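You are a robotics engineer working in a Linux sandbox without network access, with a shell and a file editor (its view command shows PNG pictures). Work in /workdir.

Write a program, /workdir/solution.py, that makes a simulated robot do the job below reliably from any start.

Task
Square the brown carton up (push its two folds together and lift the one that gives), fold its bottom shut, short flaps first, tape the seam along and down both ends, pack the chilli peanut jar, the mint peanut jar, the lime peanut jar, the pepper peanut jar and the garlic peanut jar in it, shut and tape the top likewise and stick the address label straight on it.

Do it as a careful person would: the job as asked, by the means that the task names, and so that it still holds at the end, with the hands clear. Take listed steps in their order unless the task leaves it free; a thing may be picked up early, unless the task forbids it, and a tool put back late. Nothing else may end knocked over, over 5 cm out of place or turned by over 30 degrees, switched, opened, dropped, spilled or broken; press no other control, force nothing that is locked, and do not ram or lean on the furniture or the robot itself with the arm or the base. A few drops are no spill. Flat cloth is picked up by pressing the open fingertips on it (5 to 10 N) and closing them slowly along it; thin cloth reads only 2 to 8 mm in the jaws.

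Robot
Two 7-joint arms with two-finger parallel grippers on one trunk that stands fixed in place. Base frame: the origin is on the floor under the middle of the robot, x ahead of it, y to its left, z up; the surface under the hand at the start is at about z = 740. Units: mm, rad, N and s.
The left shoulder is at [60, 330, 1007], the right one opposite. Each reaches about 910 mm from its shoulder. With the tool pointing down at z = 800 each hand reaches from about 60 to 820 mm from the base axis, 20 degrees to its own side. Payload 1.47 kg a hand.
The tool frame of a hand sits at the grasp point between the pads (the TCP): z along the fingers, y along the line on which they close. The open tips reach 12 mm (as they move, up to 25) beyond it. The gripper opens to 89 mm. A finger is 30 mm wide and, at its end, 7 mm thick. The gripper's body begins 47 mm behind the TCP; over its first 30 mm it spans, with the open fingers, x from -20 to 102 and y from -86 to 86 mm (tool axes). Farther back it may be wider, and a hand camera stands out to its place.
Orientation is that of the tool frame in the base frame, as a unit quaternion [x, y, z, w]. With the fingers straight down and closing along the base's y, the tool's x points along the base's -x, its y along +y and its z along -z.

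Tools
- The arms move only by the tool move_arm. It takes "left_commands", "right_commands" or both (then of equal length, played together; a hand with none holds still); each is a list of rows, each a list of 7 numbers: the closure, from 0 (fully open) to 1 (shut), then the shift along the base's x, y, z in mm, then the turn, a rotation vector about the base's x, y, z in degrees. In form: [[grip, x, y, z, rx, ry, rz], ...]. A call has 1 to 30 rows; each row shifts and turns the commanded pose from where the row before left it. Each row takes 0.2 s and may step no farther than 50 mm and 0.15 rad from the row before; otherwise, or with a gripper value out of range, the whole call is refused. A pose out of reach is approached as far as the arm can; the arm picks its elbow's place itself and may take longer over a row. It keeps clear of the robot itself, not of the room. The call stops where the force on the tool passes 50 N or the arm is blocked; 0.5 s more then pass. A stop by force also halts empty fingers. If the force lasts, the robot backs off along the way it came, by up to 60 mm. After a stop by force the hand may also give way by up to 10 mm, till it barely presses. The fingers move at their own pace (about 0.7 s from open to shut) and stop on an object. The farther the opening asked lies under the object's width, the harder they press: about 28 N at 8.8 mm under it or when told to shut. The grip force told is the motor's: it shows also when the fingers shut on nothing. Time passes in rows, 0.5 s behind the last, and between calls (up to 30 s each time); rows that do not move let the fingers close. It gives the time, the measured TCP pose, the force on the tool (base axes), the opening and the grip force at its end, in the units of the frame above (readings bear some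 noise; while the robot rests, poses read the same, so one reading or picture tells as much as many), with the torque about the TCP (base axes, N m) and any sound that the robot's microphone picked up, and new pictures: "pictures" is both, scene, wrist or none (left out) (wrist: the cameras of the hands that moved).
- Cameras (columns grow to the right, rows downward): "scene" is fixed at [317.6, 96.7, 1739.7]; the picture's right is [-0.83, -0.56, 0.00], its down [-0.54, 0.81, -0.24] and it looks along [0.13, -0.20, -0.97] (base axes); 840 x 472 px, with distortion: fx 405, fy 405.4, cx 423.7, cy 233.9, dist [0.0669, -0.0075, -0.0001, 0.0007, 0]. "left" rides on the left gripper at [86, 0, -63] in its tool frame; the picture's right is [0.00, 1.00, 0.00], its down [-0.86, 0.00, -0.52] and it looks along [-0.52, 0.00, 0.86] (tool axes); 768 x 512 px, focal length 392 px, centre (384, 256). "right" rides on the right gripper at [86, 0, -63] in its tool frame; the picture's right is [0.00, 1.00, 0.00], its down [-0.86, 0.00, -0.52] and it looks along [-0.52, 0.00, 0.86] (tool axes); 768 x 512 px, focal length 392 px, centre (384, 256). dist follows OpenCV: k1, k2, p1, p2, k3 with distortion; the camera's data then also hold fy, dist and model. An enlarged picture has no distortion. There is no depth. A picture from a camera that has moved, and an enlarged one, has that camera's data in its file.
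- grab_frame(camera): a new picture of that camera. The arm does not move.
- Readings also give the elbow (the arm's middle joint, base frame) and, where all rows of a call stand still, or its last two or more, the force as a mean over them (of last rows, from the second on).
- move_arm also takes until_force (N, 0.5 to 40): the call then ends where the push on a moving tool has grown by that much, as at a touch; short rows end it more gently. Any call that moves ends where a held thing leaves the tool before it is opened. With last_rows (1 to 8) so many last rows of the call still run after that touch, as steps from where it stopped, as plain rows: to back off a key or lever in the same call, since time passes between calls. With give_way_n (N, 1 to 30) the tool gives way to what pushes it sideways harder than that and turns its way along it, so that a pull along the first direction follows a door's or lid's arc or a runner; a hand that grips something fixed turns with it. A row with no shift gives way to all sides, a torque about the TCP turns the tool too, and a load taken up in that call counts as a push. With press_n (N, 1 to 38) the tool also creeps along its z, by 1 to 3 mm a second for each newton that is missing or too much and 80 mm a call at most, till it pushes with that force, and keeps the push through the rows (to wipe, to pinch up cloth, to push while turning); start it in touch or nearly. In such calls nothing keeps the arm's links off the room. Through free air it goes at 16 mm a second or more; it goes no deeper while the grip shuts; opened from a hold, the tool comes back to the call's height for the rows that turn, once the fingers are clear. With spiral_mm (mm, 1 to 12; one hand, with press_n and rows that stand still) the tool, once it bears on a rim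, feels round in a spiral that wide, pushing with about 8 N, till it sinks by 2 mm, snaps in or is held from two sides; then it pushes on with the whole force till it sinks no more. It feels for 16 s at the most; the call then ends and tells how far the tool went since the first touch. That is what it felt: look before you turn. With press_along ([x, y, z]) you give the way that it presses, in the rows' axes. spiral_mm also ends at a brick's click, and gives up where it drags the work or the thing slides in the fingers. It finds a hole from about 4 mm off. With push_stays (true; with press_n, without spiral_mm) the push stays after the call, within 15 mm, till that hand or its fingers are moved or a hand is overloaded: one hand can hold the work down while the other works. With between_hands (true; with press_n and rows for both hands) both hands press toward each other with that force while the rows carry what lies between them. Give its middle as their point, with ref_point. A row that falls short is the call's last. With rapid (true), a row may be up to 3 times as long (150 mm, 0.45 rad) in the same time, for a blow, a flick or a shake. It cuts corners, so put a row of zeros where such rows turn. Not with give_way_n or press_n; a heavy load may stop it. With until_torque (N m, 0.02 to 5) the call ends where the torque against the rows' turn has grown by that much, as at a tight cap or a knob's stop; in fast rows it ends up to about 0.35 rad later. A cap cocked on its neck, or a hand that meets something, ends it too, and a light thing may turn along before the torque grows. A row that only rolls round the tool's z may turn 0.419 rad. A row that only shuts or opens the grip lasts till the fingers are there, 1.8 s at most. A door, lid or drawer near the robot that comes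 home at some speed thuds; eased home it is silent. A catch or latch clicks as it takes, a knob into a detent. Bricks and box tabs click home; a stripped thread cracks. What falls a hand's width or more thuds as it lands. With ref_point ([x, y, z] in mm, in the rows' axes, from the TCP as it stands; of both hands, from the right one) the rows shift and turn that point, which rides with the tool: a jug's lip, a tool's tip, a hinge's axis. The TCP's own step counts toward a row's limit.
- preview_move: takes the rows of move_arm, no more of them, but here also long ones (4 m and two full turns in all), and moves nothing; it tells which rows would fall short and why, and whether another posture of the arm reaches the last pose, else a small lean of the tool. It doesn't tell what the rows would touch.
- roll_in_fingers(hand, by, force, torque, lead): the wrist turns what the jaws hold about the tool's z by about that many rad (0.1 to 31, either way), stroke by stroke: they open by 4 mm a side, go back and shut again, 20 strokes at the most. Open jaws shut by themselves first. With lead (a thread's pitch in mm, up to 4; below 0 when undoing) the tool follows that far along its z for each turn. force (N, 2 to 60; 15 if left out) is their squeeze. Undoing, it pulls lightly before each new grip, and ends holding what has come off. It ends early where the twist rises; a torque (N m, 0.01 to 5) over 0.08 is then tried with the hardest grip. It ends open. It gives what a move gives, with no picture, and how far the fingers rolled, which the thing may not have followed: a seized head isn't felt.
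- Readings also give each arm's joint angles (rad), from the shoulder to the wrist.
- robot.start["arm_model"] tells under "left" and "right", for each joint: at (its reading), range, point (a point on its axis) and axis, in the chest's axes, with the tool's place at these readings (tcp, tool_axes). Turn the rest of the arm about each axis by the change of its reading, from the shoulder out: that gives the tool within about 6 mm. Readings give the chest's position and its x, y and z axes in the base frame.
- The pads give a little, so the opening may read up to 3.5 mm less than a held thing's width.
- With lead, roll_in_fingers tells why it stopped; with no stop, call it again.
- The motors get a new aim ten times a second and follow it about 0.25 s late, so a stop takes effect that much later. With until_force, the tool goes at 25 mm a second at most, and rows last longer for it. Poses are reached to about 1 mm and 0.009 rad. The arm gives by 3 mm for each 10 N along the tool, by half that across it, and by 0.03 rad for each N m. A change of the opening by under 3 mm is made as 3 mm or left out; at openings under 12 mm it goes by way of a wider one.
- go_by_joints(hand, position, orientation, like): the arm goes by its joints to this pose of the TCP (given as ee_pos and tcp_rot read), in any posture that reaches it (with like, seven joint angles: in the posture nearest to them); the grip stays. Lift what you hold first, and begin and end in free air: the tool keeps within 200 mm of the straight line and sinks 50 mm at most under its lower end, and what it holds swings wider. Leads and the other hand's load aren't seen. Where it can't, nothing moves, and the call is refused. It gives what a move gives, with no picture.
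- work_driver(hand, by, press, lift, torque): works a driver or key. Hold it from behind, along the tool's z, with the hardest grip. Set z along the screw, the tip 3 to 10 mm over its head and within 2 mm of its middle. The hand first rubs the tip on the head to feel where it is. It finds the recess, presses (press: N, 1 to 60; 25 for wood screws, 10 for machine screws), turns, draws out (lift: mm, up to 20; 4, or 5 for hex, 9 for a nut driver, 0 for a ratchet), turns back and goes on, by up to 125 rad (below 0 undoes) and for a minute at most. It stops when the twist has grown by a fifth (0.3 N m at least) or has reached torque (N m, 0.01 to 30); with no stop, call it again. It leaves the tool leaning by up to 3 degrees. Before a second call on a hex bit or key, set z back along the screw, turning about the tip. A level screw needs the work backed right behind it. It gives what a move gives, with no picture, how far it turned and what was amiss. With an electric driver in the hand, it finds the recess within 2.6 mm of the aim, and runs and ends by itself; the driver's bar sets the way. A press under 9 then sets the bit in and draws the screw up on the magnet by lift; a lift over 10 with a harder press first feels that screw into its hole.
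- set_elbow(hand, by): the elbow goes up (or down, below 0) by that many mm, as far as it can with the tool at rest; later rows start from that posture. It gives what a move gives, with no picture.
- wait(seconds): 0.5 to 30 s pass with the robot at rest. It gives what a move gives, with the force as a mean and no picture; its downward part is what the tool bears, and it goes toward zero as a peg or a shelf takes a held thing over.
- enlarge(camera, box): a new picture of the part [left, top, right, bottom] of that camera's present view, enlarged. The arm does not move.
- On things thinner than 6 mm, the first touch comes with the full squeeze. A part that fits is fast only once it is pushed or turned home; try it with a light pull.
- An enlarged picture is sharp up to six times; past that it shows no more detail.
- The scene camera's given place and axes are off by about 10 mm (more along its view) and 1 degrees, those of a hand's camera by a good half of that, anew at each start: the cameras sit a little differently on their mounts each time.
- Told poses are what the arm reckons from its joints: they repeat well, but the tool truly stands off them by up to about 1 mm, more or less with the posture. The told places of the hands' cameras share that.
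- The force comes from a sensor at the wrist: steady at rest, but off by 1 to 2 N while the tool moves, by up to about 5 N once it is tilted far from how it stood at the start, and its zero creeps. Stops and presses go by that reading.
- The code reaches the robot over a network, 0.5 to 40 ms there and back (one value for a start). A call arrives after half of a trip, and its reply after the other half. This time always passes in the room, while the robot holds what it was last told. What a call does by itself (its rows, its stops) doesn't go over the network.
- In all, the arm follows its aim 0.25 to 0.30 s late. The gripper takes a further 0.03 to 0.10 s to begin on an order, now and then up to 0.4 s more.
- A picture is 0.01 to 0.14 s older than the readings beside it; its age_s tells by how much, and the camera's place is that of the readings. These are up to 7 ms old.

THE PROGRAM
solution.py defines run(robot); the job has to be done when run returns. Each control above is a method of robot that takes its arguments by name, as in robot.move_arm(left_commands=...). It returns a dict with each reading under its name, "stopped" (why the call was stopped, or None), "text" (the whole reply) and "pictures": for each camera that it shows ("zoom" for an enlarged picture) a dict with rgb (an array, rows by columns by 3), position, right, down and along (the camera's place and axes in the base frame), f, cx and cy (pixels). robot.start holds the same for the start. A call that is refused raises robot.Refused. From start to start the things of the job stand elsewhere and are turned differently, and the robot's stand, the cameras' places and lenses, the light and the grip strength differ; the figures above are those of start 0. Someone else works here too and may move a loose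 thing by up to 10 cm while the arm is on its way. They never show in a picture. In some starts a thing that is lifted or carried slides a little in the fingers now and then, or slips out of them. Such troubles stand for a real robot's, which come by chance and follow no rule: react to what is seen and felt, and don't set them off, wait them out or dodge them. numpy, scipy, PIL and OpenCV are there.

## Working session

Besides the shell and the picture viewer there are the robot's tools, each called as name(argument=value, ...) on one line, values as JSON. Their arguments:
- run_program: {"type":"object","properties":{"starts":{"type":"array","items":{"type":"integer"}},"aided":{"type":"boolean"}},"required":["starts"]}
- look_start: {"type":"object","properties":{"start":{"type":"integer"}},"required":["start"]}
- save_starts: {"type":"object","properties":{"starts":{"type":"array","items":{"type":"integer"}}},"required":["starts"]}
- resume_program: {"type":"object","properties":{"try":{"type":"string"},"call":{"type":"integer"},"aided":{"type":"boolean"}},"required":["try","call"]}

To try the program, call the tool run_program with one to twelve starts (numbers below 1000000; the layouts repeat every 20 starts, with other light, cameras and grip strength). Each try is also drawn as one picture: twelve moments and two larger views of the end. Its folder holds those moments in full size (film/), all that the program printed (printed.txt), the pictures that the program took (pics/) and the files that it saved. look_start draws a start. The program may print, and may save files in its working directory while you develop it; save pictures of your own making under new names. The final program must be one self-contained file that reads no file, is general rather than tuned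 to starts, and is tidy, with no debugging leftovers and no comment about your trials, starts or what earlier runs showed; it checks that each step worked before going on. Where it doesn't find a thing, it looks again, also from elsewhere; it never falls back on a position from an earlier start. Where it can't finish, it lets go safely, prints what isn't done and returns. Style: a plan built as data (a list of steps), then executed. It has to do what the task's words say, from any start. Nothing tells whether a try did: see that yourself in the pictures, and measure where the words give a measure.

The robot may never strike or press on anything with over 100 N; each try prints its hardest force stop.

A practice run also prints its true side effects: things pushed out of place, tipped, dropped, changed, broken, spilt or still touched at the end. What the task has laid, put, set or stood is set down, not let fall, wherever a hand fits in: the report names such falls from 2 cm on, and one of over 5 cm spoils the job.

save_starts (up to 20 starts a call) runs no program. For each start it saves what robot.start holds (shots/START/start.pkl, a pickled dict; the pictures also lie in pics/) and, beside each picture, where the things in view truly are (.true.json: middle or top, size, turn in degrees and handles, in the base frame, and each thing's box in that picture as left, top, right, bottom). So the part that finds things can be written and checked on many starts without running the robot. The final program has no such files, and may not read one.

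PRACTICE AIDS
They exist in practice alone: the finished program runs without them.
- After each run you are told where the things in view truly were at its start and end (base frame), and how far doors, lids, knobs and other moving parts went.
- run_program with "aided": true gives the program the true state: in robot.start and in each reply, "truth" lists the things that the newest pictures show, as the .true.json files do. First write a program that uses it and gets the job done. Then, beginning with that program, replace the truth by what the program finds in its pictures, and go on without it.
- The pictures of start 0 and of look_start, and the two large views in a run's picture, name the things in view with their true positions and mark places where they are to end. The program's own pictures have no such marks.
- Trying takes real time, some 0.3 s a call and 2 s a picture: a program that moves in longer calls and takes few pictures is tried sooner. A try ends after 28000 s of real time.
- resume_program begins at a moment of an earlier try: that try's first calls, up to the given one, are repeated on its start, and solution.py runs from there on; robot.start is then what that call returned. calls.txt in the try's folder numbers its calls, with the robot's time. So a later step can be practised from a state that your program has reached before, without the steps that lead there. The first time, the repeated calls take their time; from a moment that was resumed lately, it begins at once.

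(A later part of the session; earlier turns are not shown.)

```bash
cd /workdir && cat my/dev2.py my/true_see.py; tail -60 runs/083_start16/solution.py; cat my/why.sh
```

```text
import json, time as _time
np.set_printoptions(precision=1, suppress=True, linewidth=200)
KNOWN = ('time:', 'left_', 'right_', 'chest', 'left joints allow', 'right joints allow')
class Log:
    def __init__(s, robot):
        s._r = robot; s.n = 0; s.start = robot.start; s.Refused = robot.Refused; s.truth = {}
        s._take(robot.start)
        if 'arm_model' not in s.start: s.start = dict(s.start, arm_model=ARM_MODEL)
    def _take(s, r):
        s.seen = []
        for t in r.get('truth', []) or []:
            s.truth[t['name']] = t; s.seen.append(t['name'])
    def __getattr__(s, name):
        f = getattr(s._r, name)
        def call(**kw):
            r = f(**kw); s.n += 1; s._take(r)
            with open('states.jsonl', 'a') as fh: fh.write(json.dumps({'n': s.n, 'call': name, **{k: v for k, v in r.items() if k not in ('pictures', 'text')}}) + '\n')
            extra = [l for l in r['text'].split('\n') if l and not l.startswith(KNOWN) and 'so far' not in l]
            if extra and name not in ('enlarge','grab_frame'): print(f'   [{s.n} {name}]', ' | '.join(extra).replace('; the commanded pose is now the measured one','').replace('the force on the tool changed by as much as was asked','touch').split('; the commanded')[0][:300])
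            return r
        return call
    def carton(s):
        T = s.truth; c = T.get('brown carton') if 'brown carton' in s.seen else None
        o = f"   [{s.n}] carton {c['centre']} yaw {c['yaw']} tilt {c['tilt']} " if c else f'   [{s.n}] '
        c = T.get('brown carton inside') if 'brown carton inside' in s.seen else None
        if c: o += f"in {c['top']} "
        for n in sorted(s.seen, key=lambda n: n.split()[::-1]):
            t = T[n]
            if 'now' in t:
                w = n.split()[2:]
                o += ' ' + w[0][0].upper() + {'wall': 'w', 'top': 't', 'bottom': 'b'}[w[1]] + f"={t['now']:.0f}"
        print(o.replace('.0',''))
_print = print
def print(*a, **k):
    with open('log.txt', 'a') as f: _print(*a, **k, file=f)
DRY = 'DRY' in globals()
def show(arms, tag='', hs=HANDS, K=None):
    R = np.eye(3) if K is None else K.R
    print(f'[{arms.robot.n}]', tag, *[f"{h[0]} p{arms.place(h) if K is None else K.local(arms.place(h))} F{arms.force(h)@R} w{arms.opening(h)}" for h in hs])
def peek(arms, cam='scene'):
    arms.robot.grab_frame(camera=cam); arms.robot.carton()
def joints(arms):
    print('   q', *[np.round(arms.reply[h + '_joint angles'], 2).tolist() for h in HANDS])
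ARM_MODEL = {'left': {'at': [0.4105, -0.53023, 0.03246, 2.07851, 0.01588, 1.59296, -2.70317], 'range': [[-3.05433, 3.05433], [-2.02458, 2.05949], [-3.05433, 3.05433], [-0.05236, 3.15905], [-3.05433, 3.05433], [-1.65806, 3.10669], [-3.05433, 3.05433]], 'point': [[60.0, 330.0, 0.0], [60.0, 330.0, 0.0], [-75.9, 389.1, 252.8], [-35.0, 369.5, 279.3], [272.8, 223.6, 364.4], [272.8, 223.6, 364.4], [341.6, 191.3, 267.4]], 'axis': [[0.0, 0.0, -1.0], [0.3991, 0.9169, 0.0], [0.4637, -0.2018, -0.8627], [0.4246, 0.9052, 0.0164], [-0.905, 0.4249, -0.0223], [0.425, 0.9052, 0.0007], [-0.0004, -0.0005, 1.0]], 'slides': [False, False, False, False, False, False, False], 'tcp': [341.7, 191.4, 117.6], 'tool_axes': [[-1.0, 0.0004, -0.0004], [0.0004, 1.0, 0.0005], [0.0004, 0.0005, -1.0]]}, 'right': {'at': [0.78959, -0.27681, -0.13142, 2.03802, -0.03613, 1.37864, -2.47139], 'range': [[-3.05433, 3.05433], [-2.02458, 2.05949], [-3.05433, 3.05433], [-0.05236, 3.15905], [-3.05433, 3.05433], [-1.65806, 3.10669], [-3.05433, 3.05433]], 'point': [[60.0, -330.0, 0.0], [60.0, -330.0, 0.0], [3.6, -386.9, 281.8], [43.7, -356.2, 296.1], [320.6, -140.4, 306.6], [320.6, -140.4, 306.6], [380.1, -93.2, 209.6]], 'axis': [[0.0, 0.0, 1.0], [-0.7101, 0.7041, 0.0], [-0.1925, -0.1941, 0.9619], [-0.6151, 0.7876, 0.0358], [0.7693, 0.6096, -0.1912], [-0.621, 0.7838, 0.0004], [-0.0004, 0.0002, -1.0]], 'slides': [False, False, False, False, False, False, False], 'tcp': [380.1, -93.2, 59.8], 'tool_axes': [[-1.0, 0.0003, 0.0004], [0.0003, 1.0, 0.0002], [-0.0004, 0.0002, -1.0]]}}
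def snap(job, tag, K):
    if DRY: return
    job.robot.grab_frame(camera='right'); show(job.arms, tag, K=K); t = job.robot.truth['address label']; print('    ', K.local(t['centre']), round(t['yaw'] - K.yaw + 90, 1), {k: v for k, v in t.items() if k not in ('name','centre','size','yaw','box')})
import pickle
_Job = Job; _loc = {Shape: Shape.locate, Disc: Disc.locate}
LOG = None; FORCE_RETRY = FORCE_ENDS = False
def true_frame(name, guess):
    T = LOG.truth
    if DRY and not T:
        for c in ('scene', 'left', 'right'): T.update({t['name']: t for t in json.load(open(f'/workdir/shots/{TRY if TRY.isdigit() else TRY.split("start")[1]}/pics/000_{c}.true.json'))['things']})
    z = guess.origin[2]
    if name == 'flat carton': t = T['brown carton']; return Frame((*t['centre'][:2], z), t['yaw'] + 90)
    if name == 'tape gun':
        if DRY and 'red tape gun' not in T: import os; g = eval(os.environ.get('GUN', '411,-552,0')); return Frame((*g[:2], 769), g[2])
        t = T['red tape gun']; return Frame(t['handles'][0], t['yaw'])
    if name == 'address label': t = T[name]; return Frame((*t['centre'][:2], z), guess.yaw + wrap(t['yaw'] + 90 - guess.yaw, 180))
    if name.startswith('fallen'): t = T[name[7:].replace('jar', 'peanut jar')]; print('      truly', {k: v for k, v in t.items() if k not in ('name', 'size', 'box')}); return Frame((*t['centre'][:2], z), guess.yaw)
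    if name.endswith('jar'): t = T[name.replace('jar', 'peanut jar')]; return Frame(V(*t['centre']) - (0, 0, 38), guess.yaw)
    if name == 'carton' and not DRY:
        a, b = T['brown carton'], T['brown carton back wall']
        return Frame((*(V(*a['centre']) + b['centre'])[:2] / 2, z), guess.yaw + wrap(a['yaw'] - guess.yaw, 90))
def locate(shape, views, guess, reach, swing):
    try: true = true_frame(shape.name, guess)
    except KeyError: true = None
    if DRY: return (true if true and LOG.n < 9 else guess), 1
    t = _time.time(); frame, fit = _loc[type(shape)](shape, views, guess, reach, swing)
    print(f'[{LOG.n}] see {shape.name} {frame.origin} {frame.yaw:.1f} fit {fit:.2f} moved {np.linalg.norm(frame.origin - guess.origin):.0f}',
          f'err {true.local(frame.origin)} {frame.yaw - true.yaw:.1f}' if true else '', f'{_time.time() - t:.1f}s')
    pickle.dump(dict(views=[(cv2.imencode('.png', v.rgb)[1], v.f, v.middle, v.place, v.axes) for v in views], casts=[np.log(cv2.GaussianBlur(v.rgb.astype(np.float32), (0, 0), 0.8) + 6)[0, 0] - v.logs[0, 0] for v in views], shape=tuple(shape), guess=(guess.origin, guess.yaw), reach=reach, swing=swing,
                     found=(frame.origin, frame.yaw), true=true and (true.origin, true.yaw)), open(f'see_{LOG.n:03d}_{shape.name.split()[0]}.pkl', 'wb'))
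    return frame, fit
Shape.locate = Disc.locate = locate
if DRY:
    calibrate = lambda *a: np.zeros(6)
    colour_cast = lambda *a: np.zeros(3)
    find_seam = find_long_edges = lambda view, carton, *a: carton
    class View:
        def __init__(s, *a): s.place = V(0, 0, 2000)
class Job(_Job):
    def __init__(s, robot, state=None):
        global LOG
        LOG = Log(robot); _Job.__init__(s, LOG); s.casts = {h: np.zeros(3) for h in HANDS}
        for h in HANDS:
            if s.arms.aim[h].opening < 30: s.arms.aim[h] = s.arms.aim[h].opened(0)
        if state:
            F = lambda v: Frame(v[1], v[2]) if isinstance(v, tuple) and v[0] == 'F' else {k: F(x) for k, x in v.items()} if isinstance(v, dict) else V(*v) if isinstance(v, list) else v
            for k, v in state.items():
                if k == 'aim': s.arms.aim = {h: Pose(V(*p), np.array(R), o) for h, (p, R, o) in v.items()}
                elif k in ('zero', 'holds'): setattr(s.arms, k, F(v))
                else: setattr(s, k, F(v))
def dump(job):
    F = lambda v: ('F', v.origin.tolist(), float(v.yaw)) if isinstance(v, Frame) else {k: F(x) for k, x in v.items()} if isinstance(v, dict) else v.tolist() if isinstance(v, (np.ndarray, np.floating)) else v
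    d = {k: F(v) for k, v in vars(job).items() if k not in ('robot', 'arms')}
    d.update(zero=F(job.arms.zero), holds=job.arms.holds, aim={h: (p.p.tolist(), p.R.tolist(), float(p.opening)) for h, p in job.arms.aim.items()})
    open(f'job_{LOG.n}.txt', 'w').write(repr(d))
def attempt(job, *steps):
    try:
        for f in steps:
            f, *a = f if isinstance(f, tuple) else (f,)
            f(job, *a); print('==', f.__name__, job.robot.n, 't', round(job.arms.reply['time'])); joints(job.arms); dump(job)
    except (Failed, job.robot.Refused) as e:
        print('FAILED', e); show(job.arms); joints(job.arms); peek(job.arms)
def camera_at(target, distance, yaw, pitch, opening=0):
    R = rz(yaw) @ ry(31.15 - pitch) @ DOWN
    return Pose(V(*target) - R @ V(-0.517, 0, 0.856) * distance - R @ V(86, 0, -63), R, opening)
_perform = perform
def perform(job, step):
    try: _perform(job, step)
    except Exception as e:
        print('FAILED', step.goal, '|', e); show(job.arms); joints(job.arms)
        if not DRY:
            for c in ('left', 'right', 'scene'): job.robot.grab_frame(camera=c)
            job.robot.carton()
        raise
    print('==', PLAN.index(step), step.goal, job.robot.n, 't', round(job.arms.reply['time']), *[np.round(job.arms.reply[h + '_joint angles'], 2).tolist() for h in HANDS]); dump(job)
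def resume(robot, state, first, last=99):
    job = Job(robot, state=state)
    try:
        for step in PLAN[first:last + 1]: perform(job, step)
    except (Failed, robot.Refused): pass
        LOG = Log(robot); _Job.__init__(s, LOG); s.casts = {h: np.zeros(3) for h in HANDS}
        for h in HANDS:
            if s.arms.aim[h].opening < 30: s.arms.aim[h] = s.arms.aim[h].opened(0)
        if state:
            F = lambda v: Frame(v[1], v[2]) if isinstance(v, tuple) and v[0] == 'F' else {k: F(x) for k, x in v.items()} if isinstance(v, dict) else V(*v) if isinstance(v, list) else v
            for k, v in state.items():
                if k == 'aim': s.arms.aim = {h: Pose(V(*p), np.array(R), o) for h, (p, R, o) in v.items()}
                elif k in ('zero', 'holds'): setattr(s.arms, k, F(v))
                else: setattr(s, k, F(v))
def dump(job):
    F = lambda v: ('F', v.origin.tolist(), float(v.yaw)) if isinstance(v, Frame) else {k: F(x) for k, x in v.items()} if isinstance(v, dict) else v.tolist() if isinstance(v, (np.ndarray, np.floating)) else v
    d = {k: F(v) for k, v in vars(job).items() if k not in ('robot', 'arms')}
    d.update(zero=F(job.arms.zero), holds=job.arms.holds, aim={h: (p.p.tolist(), p.R.tolist(), float(p.opening)) for h, p in job.arms.aim.items()})
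    open(f'job_{LOG.n}.txt', 'w').write(repr(d))
def attempt(job, *steps):
    try:
        for f in steps:
            f, *a = f if isinstance(f, tuple) else (f,)
            f(job, *a); print('==', f.__name__, job.robot.n, 't', round(job.arms.reply['time'])); joints(job.arms); dump(job)
    except (Failed, job.robot.Refused) as e:
        print('FAILED', e); show(job.arms); joints(job.arms); peek(job.arms)
def camera_at(target, distance, yaw, pitch, opening=0):
    R = rz(yaw) @ ry(31.15 - pitch) @ DOWN
    return Pose(V(*target) - R @ V(-0.517, 0, 0.856) * distance - R @ V(86, 0, -63), R, opening)
_perform = perform
def perform(job, step):
    try: _perform(job, step)
    except Exception as e:
        print('FAILED', step.goal, '|', e); show(job.arms); joints(job.arms)
        if not DRY:
            for c in ('left', 'right', 'scene'): job.robot.grab_frame(camera=c)
            job.robot.carton()
        raise
    print('==', PLAN.index(step), step.goal, job.robot.n, 't', round(job.arms.reply['time']), *[np.round(job.arms.reply[h + '_joint angles'], 2).tolist() for h in HANDS]); dump(job)
def resume(robot, state, first, last=99):
    job = Job(robot, state=state)
    try:
        for step in PLAN[first:last + 1]: perform(job, step)
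    except (Failed, robot.Refused): pass
def tell(job):
    if DRY: return
    job.robot.grab_frame(camera='scene'); t = job.robot.truth['red tape gun']
    print('  TRUE', 'red tape gun' in job.robot.seen, {k: v for k, v in t.items() if k not in ('name', 'size', 'box')})
def drops(robot, state, rows):
    job = Job(robot, state=state); arms = job.arms
    for k in rows:
        arms.swing('right', over_gun(job.gun, 200, 0), POSTURES['over gun'])
        gun = job.close_in(GUN, job.gun, lambda frame: dict(right=[over_gun(frame, 110, 54)]))
        grasp_gun(arms, over_gun(gun, 0, 54)); job.gun_home = gun
        arms.move('right', over_gun(gun, 70, 0), step=8)
        track = arms.spell_out({'right': [*gun_way(job.carton), roller_at(job.carton, 60, 57, -20), roller_at(job.carton, 5, 35, -15)]}, 25, 5.5)['right']
        print('DROP', k, 'of', len(track), track[k].p)
        arms.holds['right'] = None
        arms.go(right=track[:k] + [p.opened(30) for p in (track + track[-1:] * 3)[k:k + 3]], rest=3)
        tell(job)
        try: bring_gun_home(job)
        except Failed as e: print('FAILED', e); tell(job); return
        tell(job)
def run(robot):
    drops(robot, {'mounts': {'left': [0.7054516690422779, -5.270737676905201, 7.814611971225752, -0.1813561178610769, 0.0770032748177198, -0.0647046582133796], 'right': [-3.8993309915210297, -5.0292331232006156, 6.607854157449451, -0.35340033851166075, -0.9293951862041275, -0.1929131525933716]}, 'casts': {'left': [0.04515673394403752, 0.0, -0.05399471968444747], 'right': [0.05642902947529471, 0.0, -0.0522007294301412]}, 'jars': {'chilli': ('F', [374.0, 163.0, 750.0], 0.0), 'mint': ('F', [421.0, 72.0, 750.0], 0.0), 'lime': ('F', [465.0, 164.0, 750.0], 0.0), 'pepper': ('F', [512.0, 71.0, 750.0], 0.0), 'garlic': ('F', [556.0, 164.0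, 750.0], 0.0)}, 'carton': ('F', [510.6274340613645, -147.04734644943872, 933.5], -41.35934327975051), 'gun': ('F', [410.5777857687409, -552.0942572221845, 769.0], 0.1314926804464471), 'gun_home': None, 'label': ('F', [668.396361585761, 83.5586068460767, 815.0], -0.023785407234293517), 'skew': 0, 'zero': {'left': [0.25, 0.3, 0.17], 'right': [-0.08000000000000002, 0.24, -0.009999999999999995]}, 'holds': {'left': None, 'right': None}, 'aim': {'left': ([459.33198648681787, -101.88897576539397, 951.1075065372485], [[-0.6607794248375563, -0.7250047452387578, 0.19426443599545715], [-0.7505801434299665, 0.6382639119310317, -0.17102229975984912], [-1.0423312301322304e-17, -0.2588190451025208, -0.9659258262890688]], 0.0), 'right': ([469.2929740443685, -313.9399601353258, 1107.7294393622494], [[-0.5988695382438759, -0.7876696921324678, 0.14467802963653728], [-0.6802566287856642, 0.5956579574382848, 0.4271329028927811], [-0.4226182617406995, 0.15737869562426274, -0.8925389352890303]], 0.0)}}, [20,26,31,36,42])
#!/bin/bash
# usage: my/why.sh RUN [n] : troubles and ends of all the starts of a run
for d in /workdir/runs/$1_start*; do echo "--- $(basename $d)"; grep -E "Trying|refused|leant|thud|passed its|blocked|FAILED|Stopped|out of reach" $d/log.txt | cut -c1-190; done
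```

```bash
cd /workdir && cat my/p2_a.py
```

```text
# ---------------------------------------------------------------- the carton

TABLE, BOARD = 740.0, 750.0
TABLE_EDGE, SIDE_WALL = 295.0, 495.0
JAR_RADIUS, LID_RADIUS, JAR_HEIGHT = 26.0, 23.3, 76.0
LONG, SHORT = 117.0, 96.5            # from the carton's middle to the hinges of its short and long flaps
FLAP = 97.0                          # from a flap's hinge to its edge
HOLD_U = -62.0                       # where along the seam the left hand holds the flaps down
FOLD_A, FOLD_C = 115.0, -305.0       # the outer folds of the flat carton, from the middle of its lower long wall
WORK = Frame((510, -148, 0), -42)    # where both hands and the tape gun can get at the carton
PACK = Frame((435, -140, 0), -70)    # where the left hand reaches both it and the jars
BOTTOM_UP, UPRIGHT = TABLE + 193.5, TABLE + 98.0    # the height of its upper hinges

# Rough joint angles that tell the arm which of its postures to take for a pose.
POSTURES = {
    'left looking': (0.15, -0.4, 0.3, 2.08, 0.12, 1.45, -2.55),
    'right looking': (0.4, -0.25, 0.1, 1.92, 0.02, 1.56, -2.55),
    'lift fold': (0.54, 0.27, 0.2, 1.77, -0.21, 1.21, 0.49),
    'push fold': (0.17, -0.19, -0.3, 2.35, -0.4, 0.91, 1.13),
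    'left at flap': (0.2, 0.3, 0.7, 1.6, 0.2, 1.2, -1.5),
    'right at flap': (0.05, 0.0, 0.1, 1.9, 0.08, 1.2, -0.7),
    'right folding': (0.04, 0.17, 0.12, 1.8, 0.08, 1.1, 2.4),
    'left at end': (0.7, -0.28, 0.3, 2.4, -1.4, 0.6, -0.5),
    'left at lying end': (0.4, 0.0, 0.5, 2.4, -2.3, 0.5, 0.0),
    'right at lying end': (-0.3, 0.3, 0.0, 2.1, 0.6, 1.2, -1.3),
    'right at end': (-0.3, 0.75, 0.11, 1.43, 0.8, 1.53, -1.58),
    'over jars': (0.15, -0.1, 0.45, 1.92, 0.05, 1.3, 0.05),
    'with label': (0.55, 0.45, 0.2, 2.2, 0.8, -0.75, 1.2),
    'at feeder': (0.4, 0.45, 0.0, 1.55, 0.4, 0.9, 2.0),
    'over label': (0.2, 0.05, 0.05, 1.9, 0.0, 1.2, 0.95),
    'over gun': (-0.3, -0.3, -0.25, 2.45, 0.2, 0.65, 2.4),
    'over fallen gun': (-0.4, 0.0, -0.1, 1.95, 0.0, 1.25, 0.0),
}

FLAT_CARTON = Shape('flat carton', [('brown', box((-146, 146), (-306, 114), (1, 8)))], 20)
GUN_ROLL, ROLL_RADIUS = (130, 27), 56.0     # the middle of the tape roll, from the gun's handle
HANDLE = box((-57.5, 69), (-10, 10), (-13, 13.5))
GUN = Shape('tape gun', [('red', HANDLE), ('red', drum(*GUN_ROLL, 37, (26,)))], 14)
LABEL = Shape('address label', [('white', box((-57.5, 57.5), (-46, 46), (0,)))], 12)
LIDS = {name: Disc(name + ' jar', colour, LID_RADIUS, JAR_HEIGHT) for name, colour in
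        dict(chilli='red', mint='green', lime='yellow', pepper='grey', garlic='purple').items()}
SURVEY = [  # for each hand: its place, its turn about the vertical and its lean
    (((390, 160, 1080), 5, 0), ((400, -150, 1080), -5, 8)),
    (((480, 180, 1060), 15, 25), ((520, -260, 1040), -15, -5)),
    (((560, 60, 1060), 50, 5), ((560, -380, 1060), -45, 22)),
    (((620, 130, 1040), 95, 28), ((600, -330, 1050), -70, 0)),
    (((620, 110, 1060), 140, 5), ((620, -400, 1060), -120, 22)),
]


def standing(carton, top):
    """The squared carton, from the table up to a height over its upper hinges."""
    body = box((-LONG - 2, LONG + 2), (-SHORT - 2, SHORT + 2), (TABLE - carton.origin[2], top), 5)
    return Shape('carton', [('brown', body)], 20)


def survey(job):
    """Looks over the table from several sides, which calibrates the cameras, and finds the things."""
    arms, shots = job.arms, []
    stations = [{h: Pose(V(*p), rz(yaw) @ ry(lean) @ DOWN, JAWS) for h, (p, yaw, lean) in zip(HANDS, pair)}
                for pair in SURVEY]
    for h in HANDS:
        arms.swing(h, stations[0][h], POSTURES[h + ' looking'])
    for poses in stations:
        arms.go(**{h: [pose] for h, pose in poses.items()}, rest=2, pictures='wrist')
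        shots.append(arms.reply['pictures'])
    views = {}
    for h in HANDS:
        pictures = [shot[h] for shot in shots]
        job.mounts[h] = calibrate(pictures, Pose(arms.place(h), arms.axes(h), JAWS))
        job.casts[h] = colour_cast(pictures)
        views[h] = [View(p, job.mounts[h], job.casts[h]) for p in pictures]

    def spot(shape, hand, middle, reach, swing):
        frame, fit = shape.locate(views[hand][:4], Frame(middle, 0), reach, swing)
        if fit > shape.least_fit:
            return frame
        return job.find(shape, Frame(middle, 0), hand, reach=2 * reach, swing=2 * swing)

    job.carton = spot(FLAT_CARTON, 'right', (480, -140, TABLE), 100, 40)
    job.gun = spot(GUN, 'right', (410, -540, TABLE + 29), 90, 30)
    job.label = spot(LABEL, 'left', (690, 100, TABLE + 75), 80, 40)
    job.jars = {name: spot(lid, 'left', (460, 130, BOARD), 160, 0) for name, lid in LIDS.items()}


def jars_moved(job):
    """Notes where the jars stand that are in view. Returns whether one of them is not where it was."""
    views, before = job.look('left'), dict(job.jars)
    for name, foot in before.items():
        seen, fit = LIDS[name].locate(views, foot, 110, 0)
        if fit > Disc.least_fit:
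            job.jars[name] = seen
    return not all(job.jars[name].near(foot, 7) for name, foot in before.items())


def gap_to_drum(points, top, radius):
    """How near the points come to an upright drum with the top given."""
    x, y, z = (points - top).T
    return np.maximum(np.hypot(x, y) - radius, z).min()


def gaps_to_jars(job, points, but=None):
    return [gap_to_drum(points, foot.point(0, 0, JAR_HEIGHT), JAR_RADIUS)
            for name, foot in job.jars.items() if name != but]


def free_lane(job, poses):
    """Where along the folds to work, so that the left hand clears the jars and the right one the tape roll."""
    jars_moved(job)
    gun, fit = GUN.locate(job.look('right'), job.gun, 110, 20)
    roll = (gun if fit > GUN.least_fit else job.gun).point(*GUN_ROLL, 26)
    print('   roll', job.carton.local(roll), job.carton.local(job.gun.point(*GUN_ROLL, 26)))  #dev

    def merit(lane):
        left, right = [hand_outline(poses[h][-1].shifted(lane * job.carton.R[:, 0])) for h in HANDS]
        return min(*gaps_to_jars(job, left), gap_to_drum(right, roll, ROLL_RADIUS), 10) - 0.01 * abs(lane)

    print('   merits', np.round([merit(k) for k in range(-44, 45, 4)]))  #dev
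    return max(range(-44, 45, 4), key=merit)


def open_carton(job):
    """Pushes the two folds together, lifts the one that gives and bends the tube past square, so that it stays open."""
    arms, flat, lane = job.arms, job.carton, 0

    def pusher(y, z, lean, edge=-15):
        return flat.hand((lane, y, z), rx(lean - 90) @ ACROSS, part=(edge, 0, tips(0)))

    def lifter(y, z, lean=12):
        return flat.hand((lane, y, z), rx(lean) @ AHEAD, part=(0, 6.5, tips(0)))

    def fold_c(angle):
        return FOLD_C + min(135, 220 * (1 - cos(angle)))

    def push(angle, squeeze):
        return pusher(fold_c(angle) - 1 + squeeze, np.interp(angle, [20, 40, 60, 90], [0.5, 4, 7, 14]),
                      np.interp(angle, [35, 60, 90], [72, 88, 120]))

    def lift(angle, squeeze):
        arm = 230 - squeeze
        return lifter(fold_c(angle) + 193 + arm * cos(angle),
                      3 + arm * sin(angle) - np.interp(angle, [0, 50, 70], [9, 7, 8]),
                      np.interp(angle, [50, 90], [12, 2]))

    def top(angle, dz):
        return pusher(fold_c(90) + 135 + 230 * cos(angle), 5 + 230 * sin(angle) + dz, 122, 15)

    def beside_folds(*heights):
        return dict(left=[lifter(FOLD_A + 5, z + 0.5, 15) for z in heights],
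                    right=[pusher(FOLD_C - 12, z, 72) for z in heights])

    def over_folds(frame):
        nonlocal flat
        job.carton = flat = frame
        return beside_folds(105)

    arms.go(left=[arms.aim['left'].opened(0)], right=[arms.aim['right'].opened(0)])
    arms.swing('left', lifter(FOLD_A + 14, 220), POSTURES['lift fold'])
    arms.swing('right', pusher(FOLD_C - 14, 220, 72), POSTURES['push fold'])
    job.carton = flat = job.close_in(FLAT_CARTON, flat, over_folds)
    lane = free_lane(job, beside_folds(2))
    print('   lane', lane)  #dev
    arms.go(**beside_folds(105, 60), step=20)
    arms.tare(*HANDS)
    if arms.go(**beside_folds(2), step=5, until_force=6):
        arms.go(**beside_folds(105), step=15)
        raise Missed('something is in the way of the fingers')

    angle, along = 0, 7
    try:
        for _ in range(4):
            arms.go(left=[lift(2, along)], right=[push(2, along)], step=4, rest=2)
            missing = 18 - arms.force('left') @ flat.R[:, 1]
            show(arms, 'squeeze %.1f' % along, K=flat)
            if abs(missing) < 2:
                break
            along += np.clip(0.5 * missing, -4, 4)
        if missing > 6 and not DRY:
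            raise Missed('the folds are not between the fingers')
        squeeze = along
        for angle in range(10, 91, 10):
            squeeze = np.interp(angle, [10, 40], [squeeze, 3])
            arms.go(left=[lift(angle - 5, along), lift(angle, along)],
                    right=[push(angle - 5, squeeze), push(angle, squeeze)], step=10, rest=1)
            show(arms, 'lift %d' % angle, K=flat)
            felt = arms.force('left') @ flat.R @ V(0, cos(angle), sin(angle))
            if (felt < 1.5 or angle >= 40 and np.linalg.norm(arms.force('right')) > 20) and not DRY:
                raise Missed('the fold does not rise')
            along += 0.5 * (np.interp(angle, [10, 30, 50, 70], [10, 5, 5, 6]) - felt)
    except Failed as trouble:
        back = range(angle, 0, -10)
        arms.go(left=[lift(a, along) for a in back], right=[push(a, 0) for a in back], step=10)
        arms.go(**beside_folds(12, 105), step=15)
        raise Missed(str(trouble)) from None
    show(arms, 'along %.1f' % along, K=flat)

    lane, aside = 0, arms.aim['right'].shifted(flat.R @ V(0, -25, 15))
    arms.move('right', aside, aside.shifted(flat.R @ V(0, -25, 245)), top(90, 25), top(90, 9))
    arms.tare('right')
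    arms.press('right', -UP, 5, tries=8)
    dz = arms.aim['right'].p[2] - top(90, 0).p[2]
    show(arms, 'top %.1f' % dz, K=flat)
    aside = arms.aim['left'].shifted(flat.R @ V(0, 30, 15))
    arms.move('left', aside, aside.shifted(flat.R @ V(0, 60, 0)))
    for angle in (100, 110, 120, 127, 115, 100, 91):
        arms.move('right', top(angle, dz), step=10, rest=1)
        dz += 0.25 * (arms.force('right')[2] - 5)
    show(arms, 'bent %.1f' % dz, K=flat)
    if arms.force('right')[2] < 2 and not DRY:
        raise Failed('the carton has not stayed open')
    job.carton = flat.shifted(0, fold_c(90) + 95, LONG + 1)


Clasp = namedtuple('Clasp', 'droop left right')    # how far the hands point down, and where their cameras face


def clasp(hand, middle, roll, half, style):
    """A shut fingertip against one of two opposite walls; the walls face along the frame's y."""
    s, R = 1 if hand == 'left' else -1, getattr(style, hand)
    return middle.hand((0, s * half, 0), ry(roll) @ rx(s * (style.droop - 90)) @ R,
                       part=(0, s * 6.5 * -R[1, 1], tips(0)))


def both_clasp(stations, half, style):
    return {h: [clasp(h, middle, roll, half, style) for middle, roll in stations] for h in HANDS}


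def squeeze_walls(arms, middle, roll, half, style, force=7):
    """Closes both hands on two walls; returns the half distance at which they press with the force given."""
    arms.tare(*HANDS)
    for _ in range(6):
        arms.go(**both_clasp([(middle, roll)], half, style), step=4, rest=2)
        missing = force - (arms.force('left') - arms.force('right')) @ middle.R[:, 1] / 2
        show(arms, 'half %.1f' % half, K=middle)
        if abs(missing) < 1.2 or DRY:
            return half
        half -= np.clip(0.5 * missing, -3, 3)
    raise Failed('the carton is not between the hands')


def move_clasped(arms, middle, there, roll, turn, height, half, style):
    """Clasps the carton, lifts its middle to a height, rolls it by the turn on its way, sets it down and lets go."""
    pressing = squeeze_walls(arms, middle, roll, half - 3, style)
    start, end = middle.at_height(height), there.at_height(height)
    way = [(start.toward(end, t), roll + turn * t) for t in (0, 0.5, 1)] + [(there.shifted(0, 0, 15), roll + turn)]
    arms.holds = dict.fromkeys(HANDS, 'carton')
    arms.go(**both_clasp(way, pressing, style), step=15, turn=4.5)
    arms.holds = dict.fromkeys(HANDS)
    arms.go(**both_clasp([(there, roll + turn)], pressing, style), step=5, rest=1)
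    show(arms, 'down', K=there)
    arms.go(**both_clasp([(there, roll + turn)], half + 7, style), step=5)


def stand_carton(job):
    """Takes the lying tube between both hands, lays it straight ahead and stands it with its bottom flaps up."""
    arms, middle, style = job.arms, job.carton, Clasp(35, AHEAD, AHEAD)
    lying, upright = Frame((490, -175, middle.origin[2]), -3), Frame((490, -170, TABLE + 148), -18)
    arms.move('left', clasp('left', middle.shifted(0, 0, 60), 15, 130, style), clasp('left', middle, 15, 110, style))
    arms.move('left', clasp('left', middle, 15, SHORT + 2, style), step=4)
    above = arms.aim['right'].shifted(30 * UP)
    arms.move('right', above, above.shifted(middle.R @ V(0, -200, 0)),
              clasp('right', middle.shifted(0, 0, 100), 15, 140, style), clasp('right', middle, 15, 112, style))
    move_clasped(arms, middle, lying, 15, 0, TABLE + 135, SHORT, style)
    arms.go(**both_clasp([(lying, -40)], SHORT + 7, style))
    move_clasped(arms, lying, upright, -40, 90, TABLE + 198, SHORT, style)
    arms.go(**both_clasp([(upright, 50)], 120, style), step=8)
    arms.go(**both_clasp([(upright.shifted(0, 0, 40), 10), (upright.shifted(0, 0, 190), -10)], 150, style))
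    job.carton = upright.at_height(BOTTOM_UP)


def carry_carton(job, place):
    """Pinches both short flaps, which squares the carton, and takes it to the place given."""
    arms, shape = job.arms, standing(job.carton, FLAP)
    goal = place.at_height(job.carton.origin[2])

    def pinch(*stations):
        return {h: [frame.hand((u, 0, height), R, opening, part=(0, 0, 0)) for frame, height, opening in stations]
                for h, u, R in (('left', -LONG, rx(-22) @ ACROSS), ('right', LONG, rx(8) @ rz(180) @ ACROSS))}

    for h, (pose,) in pinch((job.carton, 190, 0)).items():
        arms.swing(h, pose, POSTURES[h + ' at flap'])
    for _ in range(3):
        carton = job.close_in(shape, job.carton, lambda frame: pinch((frame, 170, 56)))
        arms.go(**pinch((carton, 130, 56), (carton, 76, 56)), step=20)
        arms.go(**pinch((carton, 76, 0)))
        show(arms, 'pinched', K=carton)
        if all(arms.opening(h) > 1.5 for h in HANDS) or DRY:
            way = [(carton.toward(goal, t), 82, 0) for t in np.linspace(0, 1, 5)]
            arms.go(**pinch(*way, (goal, 76, 0)), step=10, turn=3, rest=1)
            carton = goal
        show(arms, 'drawn', K=goal)
        arms.go(**pinch((carton, 76, 30)))
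        arms.go(**pinch((carton, 130, 30), (carton, 170, 56)), rest=1)
        job.carton = job.find(shape, carton, *HANDS)
        if job.carton.near(goal, 14, 6):
            return
    raise Failed('the carton is not at its place')


def on_flap(carton, hinge, inward, R, angle, radius, gap=0, shift=(0, 0, 0), opening=0):
    """The fingertips' end face on a flap that is folded in by the angle given, its middle that far from the hinge."""
    inward = V(*inward)
    along, normal = inward * sin(angle) + UP * cos(angle), UP * sin(angle) - inward * cos(angle)
    corners = [R @ V(x, y, 0) for x in (15, -15) for y in (6.5, -6.5)]
    corner = min(corners, key=lambda p: p @ (normal - 0.05 * inward))
    face = unit(np.cross(np.cross(along, normal), R[:, 2]))
    face *= np.sign(face @ (inward + UP))
    p = V(*hinge) + along * (radius + corner @ (face - along)) + normal * (2 + gap - corner @ normal) + V(*shift)
    return carton.hand(p, R, opening)


def find_seam(view, carton, reach, swing):
    """The carton's frame, set on the thin dark line between its long flaps; None if no such line shows."""
    grey = cv2.GaussianBlur(view.rgb.mean(2), (0, 0), 1.2)
    lines = np.minimum(1 - grey / (closed(grey, 15) + 1), 0.4)
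    seam, darkness = view.trace(lines, carton.shifted(0, 0, 3.5), reach, swing)
    print('   seam', carton.local(seam.origin), seam.yaw - carton.yaw, round(darkness, 3))  #dev
    return seam.at_height(carton.origin[2]) if darkness > 0.12 else None


def fold_flaps(job):
    """Folds the short flaps, then the long ones. The left hand stays across the seam."""
    arms, carton = job.arms, job.carton

    def far_short(angle, gap=0, up=0, opening=0):
        R = rx(np.interp(angle, [52, 66, 85], [0, 14, 25])) @ ACROSS
        return on_flap(carton, (LONG, -14, 0), (-1, 0, 0), R, angle, 60, gap, (-0.76 * opening, 0, up), opening)

    def near_short(angle, gap=0, up=0):
        return on_flap(carton, (-LONG, 4, 0), (1, 0, 0), rx(-16) @ ry(-27) @ ACROSS, angle, 62, gap, (0, 0, up))

    def left_long(angle, gap=0, up=0, slide=0):
        R = rx(-35 * (1 - slide)) @ ry(-15 * slide) @ ACROSS
        hinge = HOLD_U - 10 * (1 - slide), SHORT, 3
        return on_flap(carton, hinge, (0, -1, 0), R, angle, 64, gap, (0, -32.5 * slide, up))

    def right_long(angle, gap=0, up=0):
        return on_flap(carton, (45, -SHORT, 3), (0, 1, 0), rx(25) @ ry(10) @ ACROSS, angle, 66, gap, (0, 0, up))

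    arms.swing('right', far_short(0, 18, 100), POSTURES['right folding'])
    arms.go(left=[near_short(0, 18, 65)], right=[far_short(0, 18, 65)])
    arms.go(left=[near_short(0, 15)], right=[far_short(0, 15)], step=20)
    arms.tare(*HANDS)
    for angles in (range(5, 46, 5), range(50, 91, 5)):
        arms.go(left=[near_short(a) for a in angles], right=[far_short(a) for a in angles], step=8, turn=4, rest=1)
        show(arms, 'short', K=carton)
    arms.go(left=[near_short(96)], right=[far_short(90, 2)] + [far_short(90, 3, 0, w) for w in range(12, 73, 10)]
            + [far_short(90, -3, 0, 72)], rest=1)
    show(arms, 'spread', K=carton)

    here = arms.aim['left']
    arms.move('left', here.shifted(carton.R @ V(-25, 10, 50)), here.shifted(carton.R @ V(-25, 40, 115)),
              left_long(0, 20, 60), left_long(0, 12))
    arms.move('left', *[left_long(a) for a in range(10, 81, 10)], step=8, rest=1)
    show(arms, 'left long', K=carton)
    here = arms.aim['right']
    arms.go(left=[left_long(80), left_long(80), left_long(90, -7)],
            right=[here.shifted(carton.R @ V(0, -20, 45)), here.shifted(carton.R @ V(0, -50, 130)),
                   right_long(0, 25, 60), right_long(0, 12)])
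    arms.move('right', *[right_long(a) for a in range(10, 91, 10)], step=8, rest=1)
    show(arms, 'right long', K=carton)
    arms.go(left=[left_long(90, 1, slide=t) for t in (0, 0.25, 0.5, 0.75, 1)] + [left_long(90, -7, slide=1)],
            right=[right_long(90, -5)], turn=5, rest=2)
    arms.press('left', -UP, 18)
    show(arms, 'held', K=carton)
    arms.move('right', right_long(90, 30), right_long(90, 30).shifted(carton.R @ V(30, -110, 110)))
    show(arms, 'right off', K=carton)
    arms.press('left', -UP, 22)
    seam = find_seam(*job.look('left'), carton, 20, 12)
    if not seam:
        raise Failed('the long flaps do not meet in a seam')
    job.carton = seam
```

```bash
cd /workdir && cat my/p2_d.py; grep -h " leg " runs/093_start*/log.txt; ls runs/093_start205 | head -40; grep -n "^==" runs/093_start205/log.txt | cut -c1-70
```

```text
# ---------------------------------------------------------------- the label
# The label's own axes, from its middle: x along it, away from the end that overhangs the feeder.

PANEL, PINCH = 38.0, 20.0     # the label bends in thirds; the fingertips end this far from the first bend
LEVEL = V((0, 0, 1), (1, 0, 0), (0, 1, 0))    # fingers along x, closing vertically, camera toward +y
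ON_FEEDER, HANGING = (20, 0, 0), (20, 35, 40)     # how steeply the thirds slope down, from the fingers on
LAYING = [HANGING, (23, 28, 24), (26, 18, 9), (30, 6, 0)]
LABEL_PLACE = V(0, -45, LID + 2)     # on the near long flap, in the carton's axes


def bent(slopes):
    """Points along the label from the fingertips to its far end, which stays where it is when the label lies flat."""
    steps = [length * V(cos(a), 0, -sin(a)) for length, a in zip((PINCH, PANEL, PANEL), slopes)]
    return V(1.5 * PANEL, 0, 0) - np.cumsum([V(0, 0, 0)] + steps[::-1], 0)[::-1]


def holding_label(frame, slopes, skew, shift=(0, 0, 0), opening=0):
    return frame.hand(bent(slopes)[0] + shift, ry(slopes[0]) @ rz(skew) @ LEVEL, opening)


def find_long_edges(view, carton):
    """The shut carton's frame, set midway between the long edges of its top."""
    logs = cv2.GaussianBlur(view.logs, (0, 0), 1)
    steps = np.minimum(np.linalg.norm(cv2.Sobel(logs, -1, 1, 0) + 1j * cv2.Sobel(logs, -1, 0, 1), axis=2), 1.5)
    (left, a), (right, b) = [view.trace(steps, carton.shifted(0, s * (SHORT + 2), LID), 9, 7) for s in (1, -1)]
    print('   edges', carton.local(left.origin), left.yaw, carton.local(right.origin), right.yaw, round(a, 2), round(b, 2))  #dev
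    return left.toward(right, 0.5).at_height(carton.origin[2])


def best_skew(label, carton):
    """The least turn of the hand against the label that keeps the wrist clear of the carton."""
    def room(skew):
        pose = holding_label(label, ON_FEEDER, skew)
        axis = carton.local(pose.p - np.outer(range(50, 280, 10), pose.R[:, 2]))
        return np.linalg.norm(np.maximum(np.abs(axis[:, :2]) - (LONG, SHORT), 0), axis=1).min()

    return max(range(0, -41, -4), key=lambda skew: min(room(skew), 65))


def take_label(job):
    """Pinches the label's free end and peels it off the feeder, while the right camera watches."""
    arms = job.arms

    def ready(label):
        job.skew = best_skew(label, job.carton)
        return dict(left=[holding_label(label, ON_FEEDER, job.skew, (-35, 0, 80), 36)],
                    right=[eye_on(label.origin, 270, 70, 48)])

    poses = ready(job.label)
    arms.rise('left', TABLE + 260)
    arms.swing('left', poses['left'][0].shifted(90 * UP), POSTURES['with label'])
    arms.swing('right', poses['right'][0], POSTURES['at feeder'])
    label = job.label = job.close_in(LABEL, job.label, ready, eyes=['right'])
    print('skew', job.skew)  #dev
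    way = [holding_label(label, ON_FEEDER, job.skew, shift, 36) for shift in ((-40, 0, 30), (-35, 0, 0))]
    arms.move('left', *way, step=15)
    arms.move('left', holding_label(label, ON_FEEDER, job.skew, (-2, 0, 0), 36), step=8, rest=1)
    arms.set_jaws('left', 0)
    arms.holds['left'] = LABEL.name
    arms.move('left', holding_label(label, (20, 20, 20), job.skew, (0, 0, 12)), step=5)
    arms.move('left', holding_label(label, (20, 20, 20), job.skew, (-10, 0, 90)), step=20, rest=1)
    show(arms, 'label up', ['left'])  #dev
    if LABEL.locate(job.look('right'), label, 12, 0)[1] > LABEL.least_fit and not DRY:
        arms.holds['left'] = None
        raise Missed('the label is still on the feeder')


def stick_label(job):
    """Lays the label down from its far end, holds that with the right hand and draws the left hand out."""
    arms = job.arms
    arms.move('right', arms.aim['right'].shifted(V(-30, -80, 40)))
    arms.swing('right', eye_on(job.carton.point(0, -20, 0), 280, job.carton.yaw + 180, 32), POSTURES['over label'])
    job.carton = job.find(standing(job.carton, LID), job.carton, 'right')
    job.carton = find_long_edges(*job.look('right'), job.carton)
    place = aim = job.carton.shifted(*LABEL_PLACE)

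    hover = 14 * UP
    hanging = Shape(LABEL.name, [('white', np.vstack([bent(HANGING) + hover + (0, y, 0) for y in (-46, 46)]))], 8)
    arms.go(left=[holding_label(aim, HANGING, job.skew, 45 * UP)],
            right=[eye_on(place.point(-10, 0, 40), 240, place.yaw + 180, 42)], step=25, turn=5)
    for _ in range(3):
        arms.move('left', holding_label(aim, HANGING, job.skew, hover), step=15, rest=2)
        seen = job.find(hanging, place, 'right', reach=24, swing=20)
        snap(job, 'hanging', place)  #dev
        off, turn = place.local(seen.origin), seen.yaw - place.yaw
        if abs(off[1]) < 2.5 and abs(turn) < 1:
            break
        aim = Frame(place.origin + rz(-turn) @ (aim.origin - seen.origin), aim.yaw - turn)
    arms.move('left', *[holding_label(aim, slopes, job.skew) for slopes in LAYING], step=4, turn=2, rest=1)

    arms.move('right', place.hand((55, 0, 90), AHEAD), place.hand((PANEL, 0, 12), AHEAD), step=20)
    arms.bear_down('right', 20, 7)
    arms.holds['left'] = None
    arms.move('left', holding_label(aim, LAYING[-1], job.skew, (0, 0, 3), 14))
    arms.move('left', holding_label(aim, LAYING[-1], job.skew, (-35, 0, 3), 14), step=4)
    arms.move('left', holding_label(aim, LAYING[-1], job.skew, (-70, 0, 45)), step=20)
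    job.label = place


def rub_label(job):
    """Rubs the whole label down from its far end on, while the left hand holds the carton, and checks how it lies."""
    arms, place = job.arms, job.label
    arms.move('left', *[job.carton.hand((-88, 62, z), ry(40) @ LEVEL) for z in (60, 25)], step=25, turn=5)
    arms.bear_down('left', 25, 12)
    arms.press('right', -UP, 7)
    depth = place.local(arms.aim['right'].p)[2] - tips(0)
    lanes = [(x, side * 38 * (-1) ** k, depth) for k, x in enumerate((42, 21, 0, -21, -42)) for side in (1, -1)]
    for ends in zip(lanes[::2], lanes[1::2]):
        arms.move('right', *[place.hand(p, AHEAD) for p in ends], step=8, rest=1)
        show(arms, 'rubbed', K=place)  #dev
    arms.go(**{h: [arms.aim[h].shifted(25 * UP)] for h in HANDS}, step=15)
    arms.go(left=[arms.aim['left'].shifted(job.carton.R @ V(-40, 60, 90))],
            right=[eye_on(place.origin, 260, place.yaw + 180, 30)], rest=1)
    seen = job.find(LABEL, place, 'right', reach=24, swing=20)
    snap(job, 'stuck', place)  #dev
    if not seen.near(place, 15, 4):
        raise Failed('the label does not lie straight at its place')
   leg -118.6 [0.03999999910593033, -0.1599999964237213, -0.6700000166893005] [0.05000000074505806, 0.05999999865889549, 0.05999999865889549]
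   leg 118.6 [0.10000000149011612, -0.07000000029802322, -0.38999998569488525] [0.10999999940395355, 0.11999999731779099, 0.12999999523162842]
   leg -118.6 [0.029999999329447746, -0.18000000715255737, -0.7400000095367432] [0.03999999910593033, 0.05999999865889549, 0.05999999865889549]
   leg 118.6 [0.11999999731779099, -0.05000000074505806, -0.4099999964237213] [0.09000000357627869, 0.09000000357627869, 0.10999999940395355]
   leg -118.6 [0.05999999865889549, -0.15000000596046448, -0.5799999833106995] [0.029999999329447746, 0.029999999329447746, 0.03999999910593033]
   leg 118.6 [0.11999999731779099, -0.05000000074505806, -0.3700000047683716] [0.10000000149011612, 0.10000000149011612, 0.10000000149011612]
   leg -118.6 [0.029999999329447746, -0.15000000596046448, -0.5] [0.09000000357627869, 0.09000000357627869, 0.07999999821186066]
   leg 118.6 [0.14000000059604645, -0.03999999910593033, -0.3799999952316284] [0.11999999731779099, 0.12999999523162842, 0.1599999964237213]
   leg -118.6 [0.03999999910593033, -0.1599999964237213, -0.6700000166893005] [-0.019999999552965164, -0.009999999776482582, -0.0]
   leg 118.6 [0.10000000149011612, -0.09000000357627869, -0.4300000071525574] [0.10000000149011612, 0.10000000149011612, 0.10999999940395355]
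   leg -118.6 [0.03999999910593033, -0.18000000715255737, -0.7200000286102295] [0.03999999910593033, 0.03999999910593033, 0.05999999865889549]
   leg 118.6 [0.14000000059604645, -0.029999999329447746, -0.33000001311302185] [0.18000000715255737, 0.17000000178813934, 0.1899999976158142]
   leg -118.6 [0.05000000074505806, -0.15000000596046448, -0.699999988079071] [-0.0, -0.0, 0.009999999776482582]
   leg 118.6 [0.10999999940395355, -0.07000000029802322, -0.4099999964237213] [0.14000000059604645, 0.12999999523162842, 0.15000000596046448]
   leg -118.6 [0.029999999329447746, -0.15000000596046448, -0.5400000214576721] [0.03999999910593033, 0.03999999910593033, 0.05000000074505806]
   leg 118.6 [0.09000000357627869, -0.07999999821186066, -0.41999998688697815] [0.10999999940395355, 0.10999999940395355, 0.14000000059604645]
   leg -118.6 [0.03999999910593033, -0.17000000178813934, -0.6800000071525574] [0.03999999910593033, 0.03999999910593033, 0.05999999865889549]
   leg 118.6 [0.12999999523162842, -0.05000000074505806, -0.3400000035762787] [0.14000000059604645, 0.14000000059604645, 0.15000000596046448]
   leg -118.6 [0.029999999329447746, -0.1599999964237213, -0.6000000238418579] [0.03999999910593033, 0.05000000074505806, 0.05999999865889549]
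   leg 118.6 [0.10000000149011612, -0.05999999865889549, -0.3700000047683716] [0.10999999940395355, 0.11999999731779099, 0.14000000059604645]
calls.txt
film
film.png
job_47.txt
job_64.txt
job_7.txt
job_77.txt
job_94.txt
log.txt
pics
printed.txt
see_007_address.pkl
see_007_chilli.pkl
see_007_flat.pkl
see_007_garlic.pkl
see_007_lime.pkl
see_007_mint.pkl
see_007_pepper.pkl
see_007_tape.pkl
see_014_flat.pkl
see_015_chilli.pkl
see_015_garlic.pkl
see_015_lime.pkl
see_015_mint.pkl
see_015_pepper.pkl
see_016_tape.pkl
see_070_carton.pkl
see_077_carton.pkl
see_098_tape.pkl
see_106_tape.pkl
see_110_tape.pkl
see_121_tape.pkl
see_125_tape.pkl
see_133_tape.pkl
see_135_tape.pkl
see_137_tape.pkl
see_139_tape.pkl
solution.py
states.jsonl
11:== 0 find the things 7 t 14 [0.35, 0.38, 0.02, 1.3, 0.02, 1.38, -0.
37:== 1 open the flat carton 47 t 93 [0.52, 0.4, 0.2, 1.4, -0.1, 1.37,
42:== 2 stand it bottom up 64 t 129 [-0.13, 0.26, 0.48, 1.68, 0.9, 1.2
47:== 3 square the carton for shutting its bottom 77 t 144 [0.11, 0.27
56:== 4 fold its bottom shut 94 t 185 [0.31, 0.25, 0.57, 1.87, -0.24, 
```

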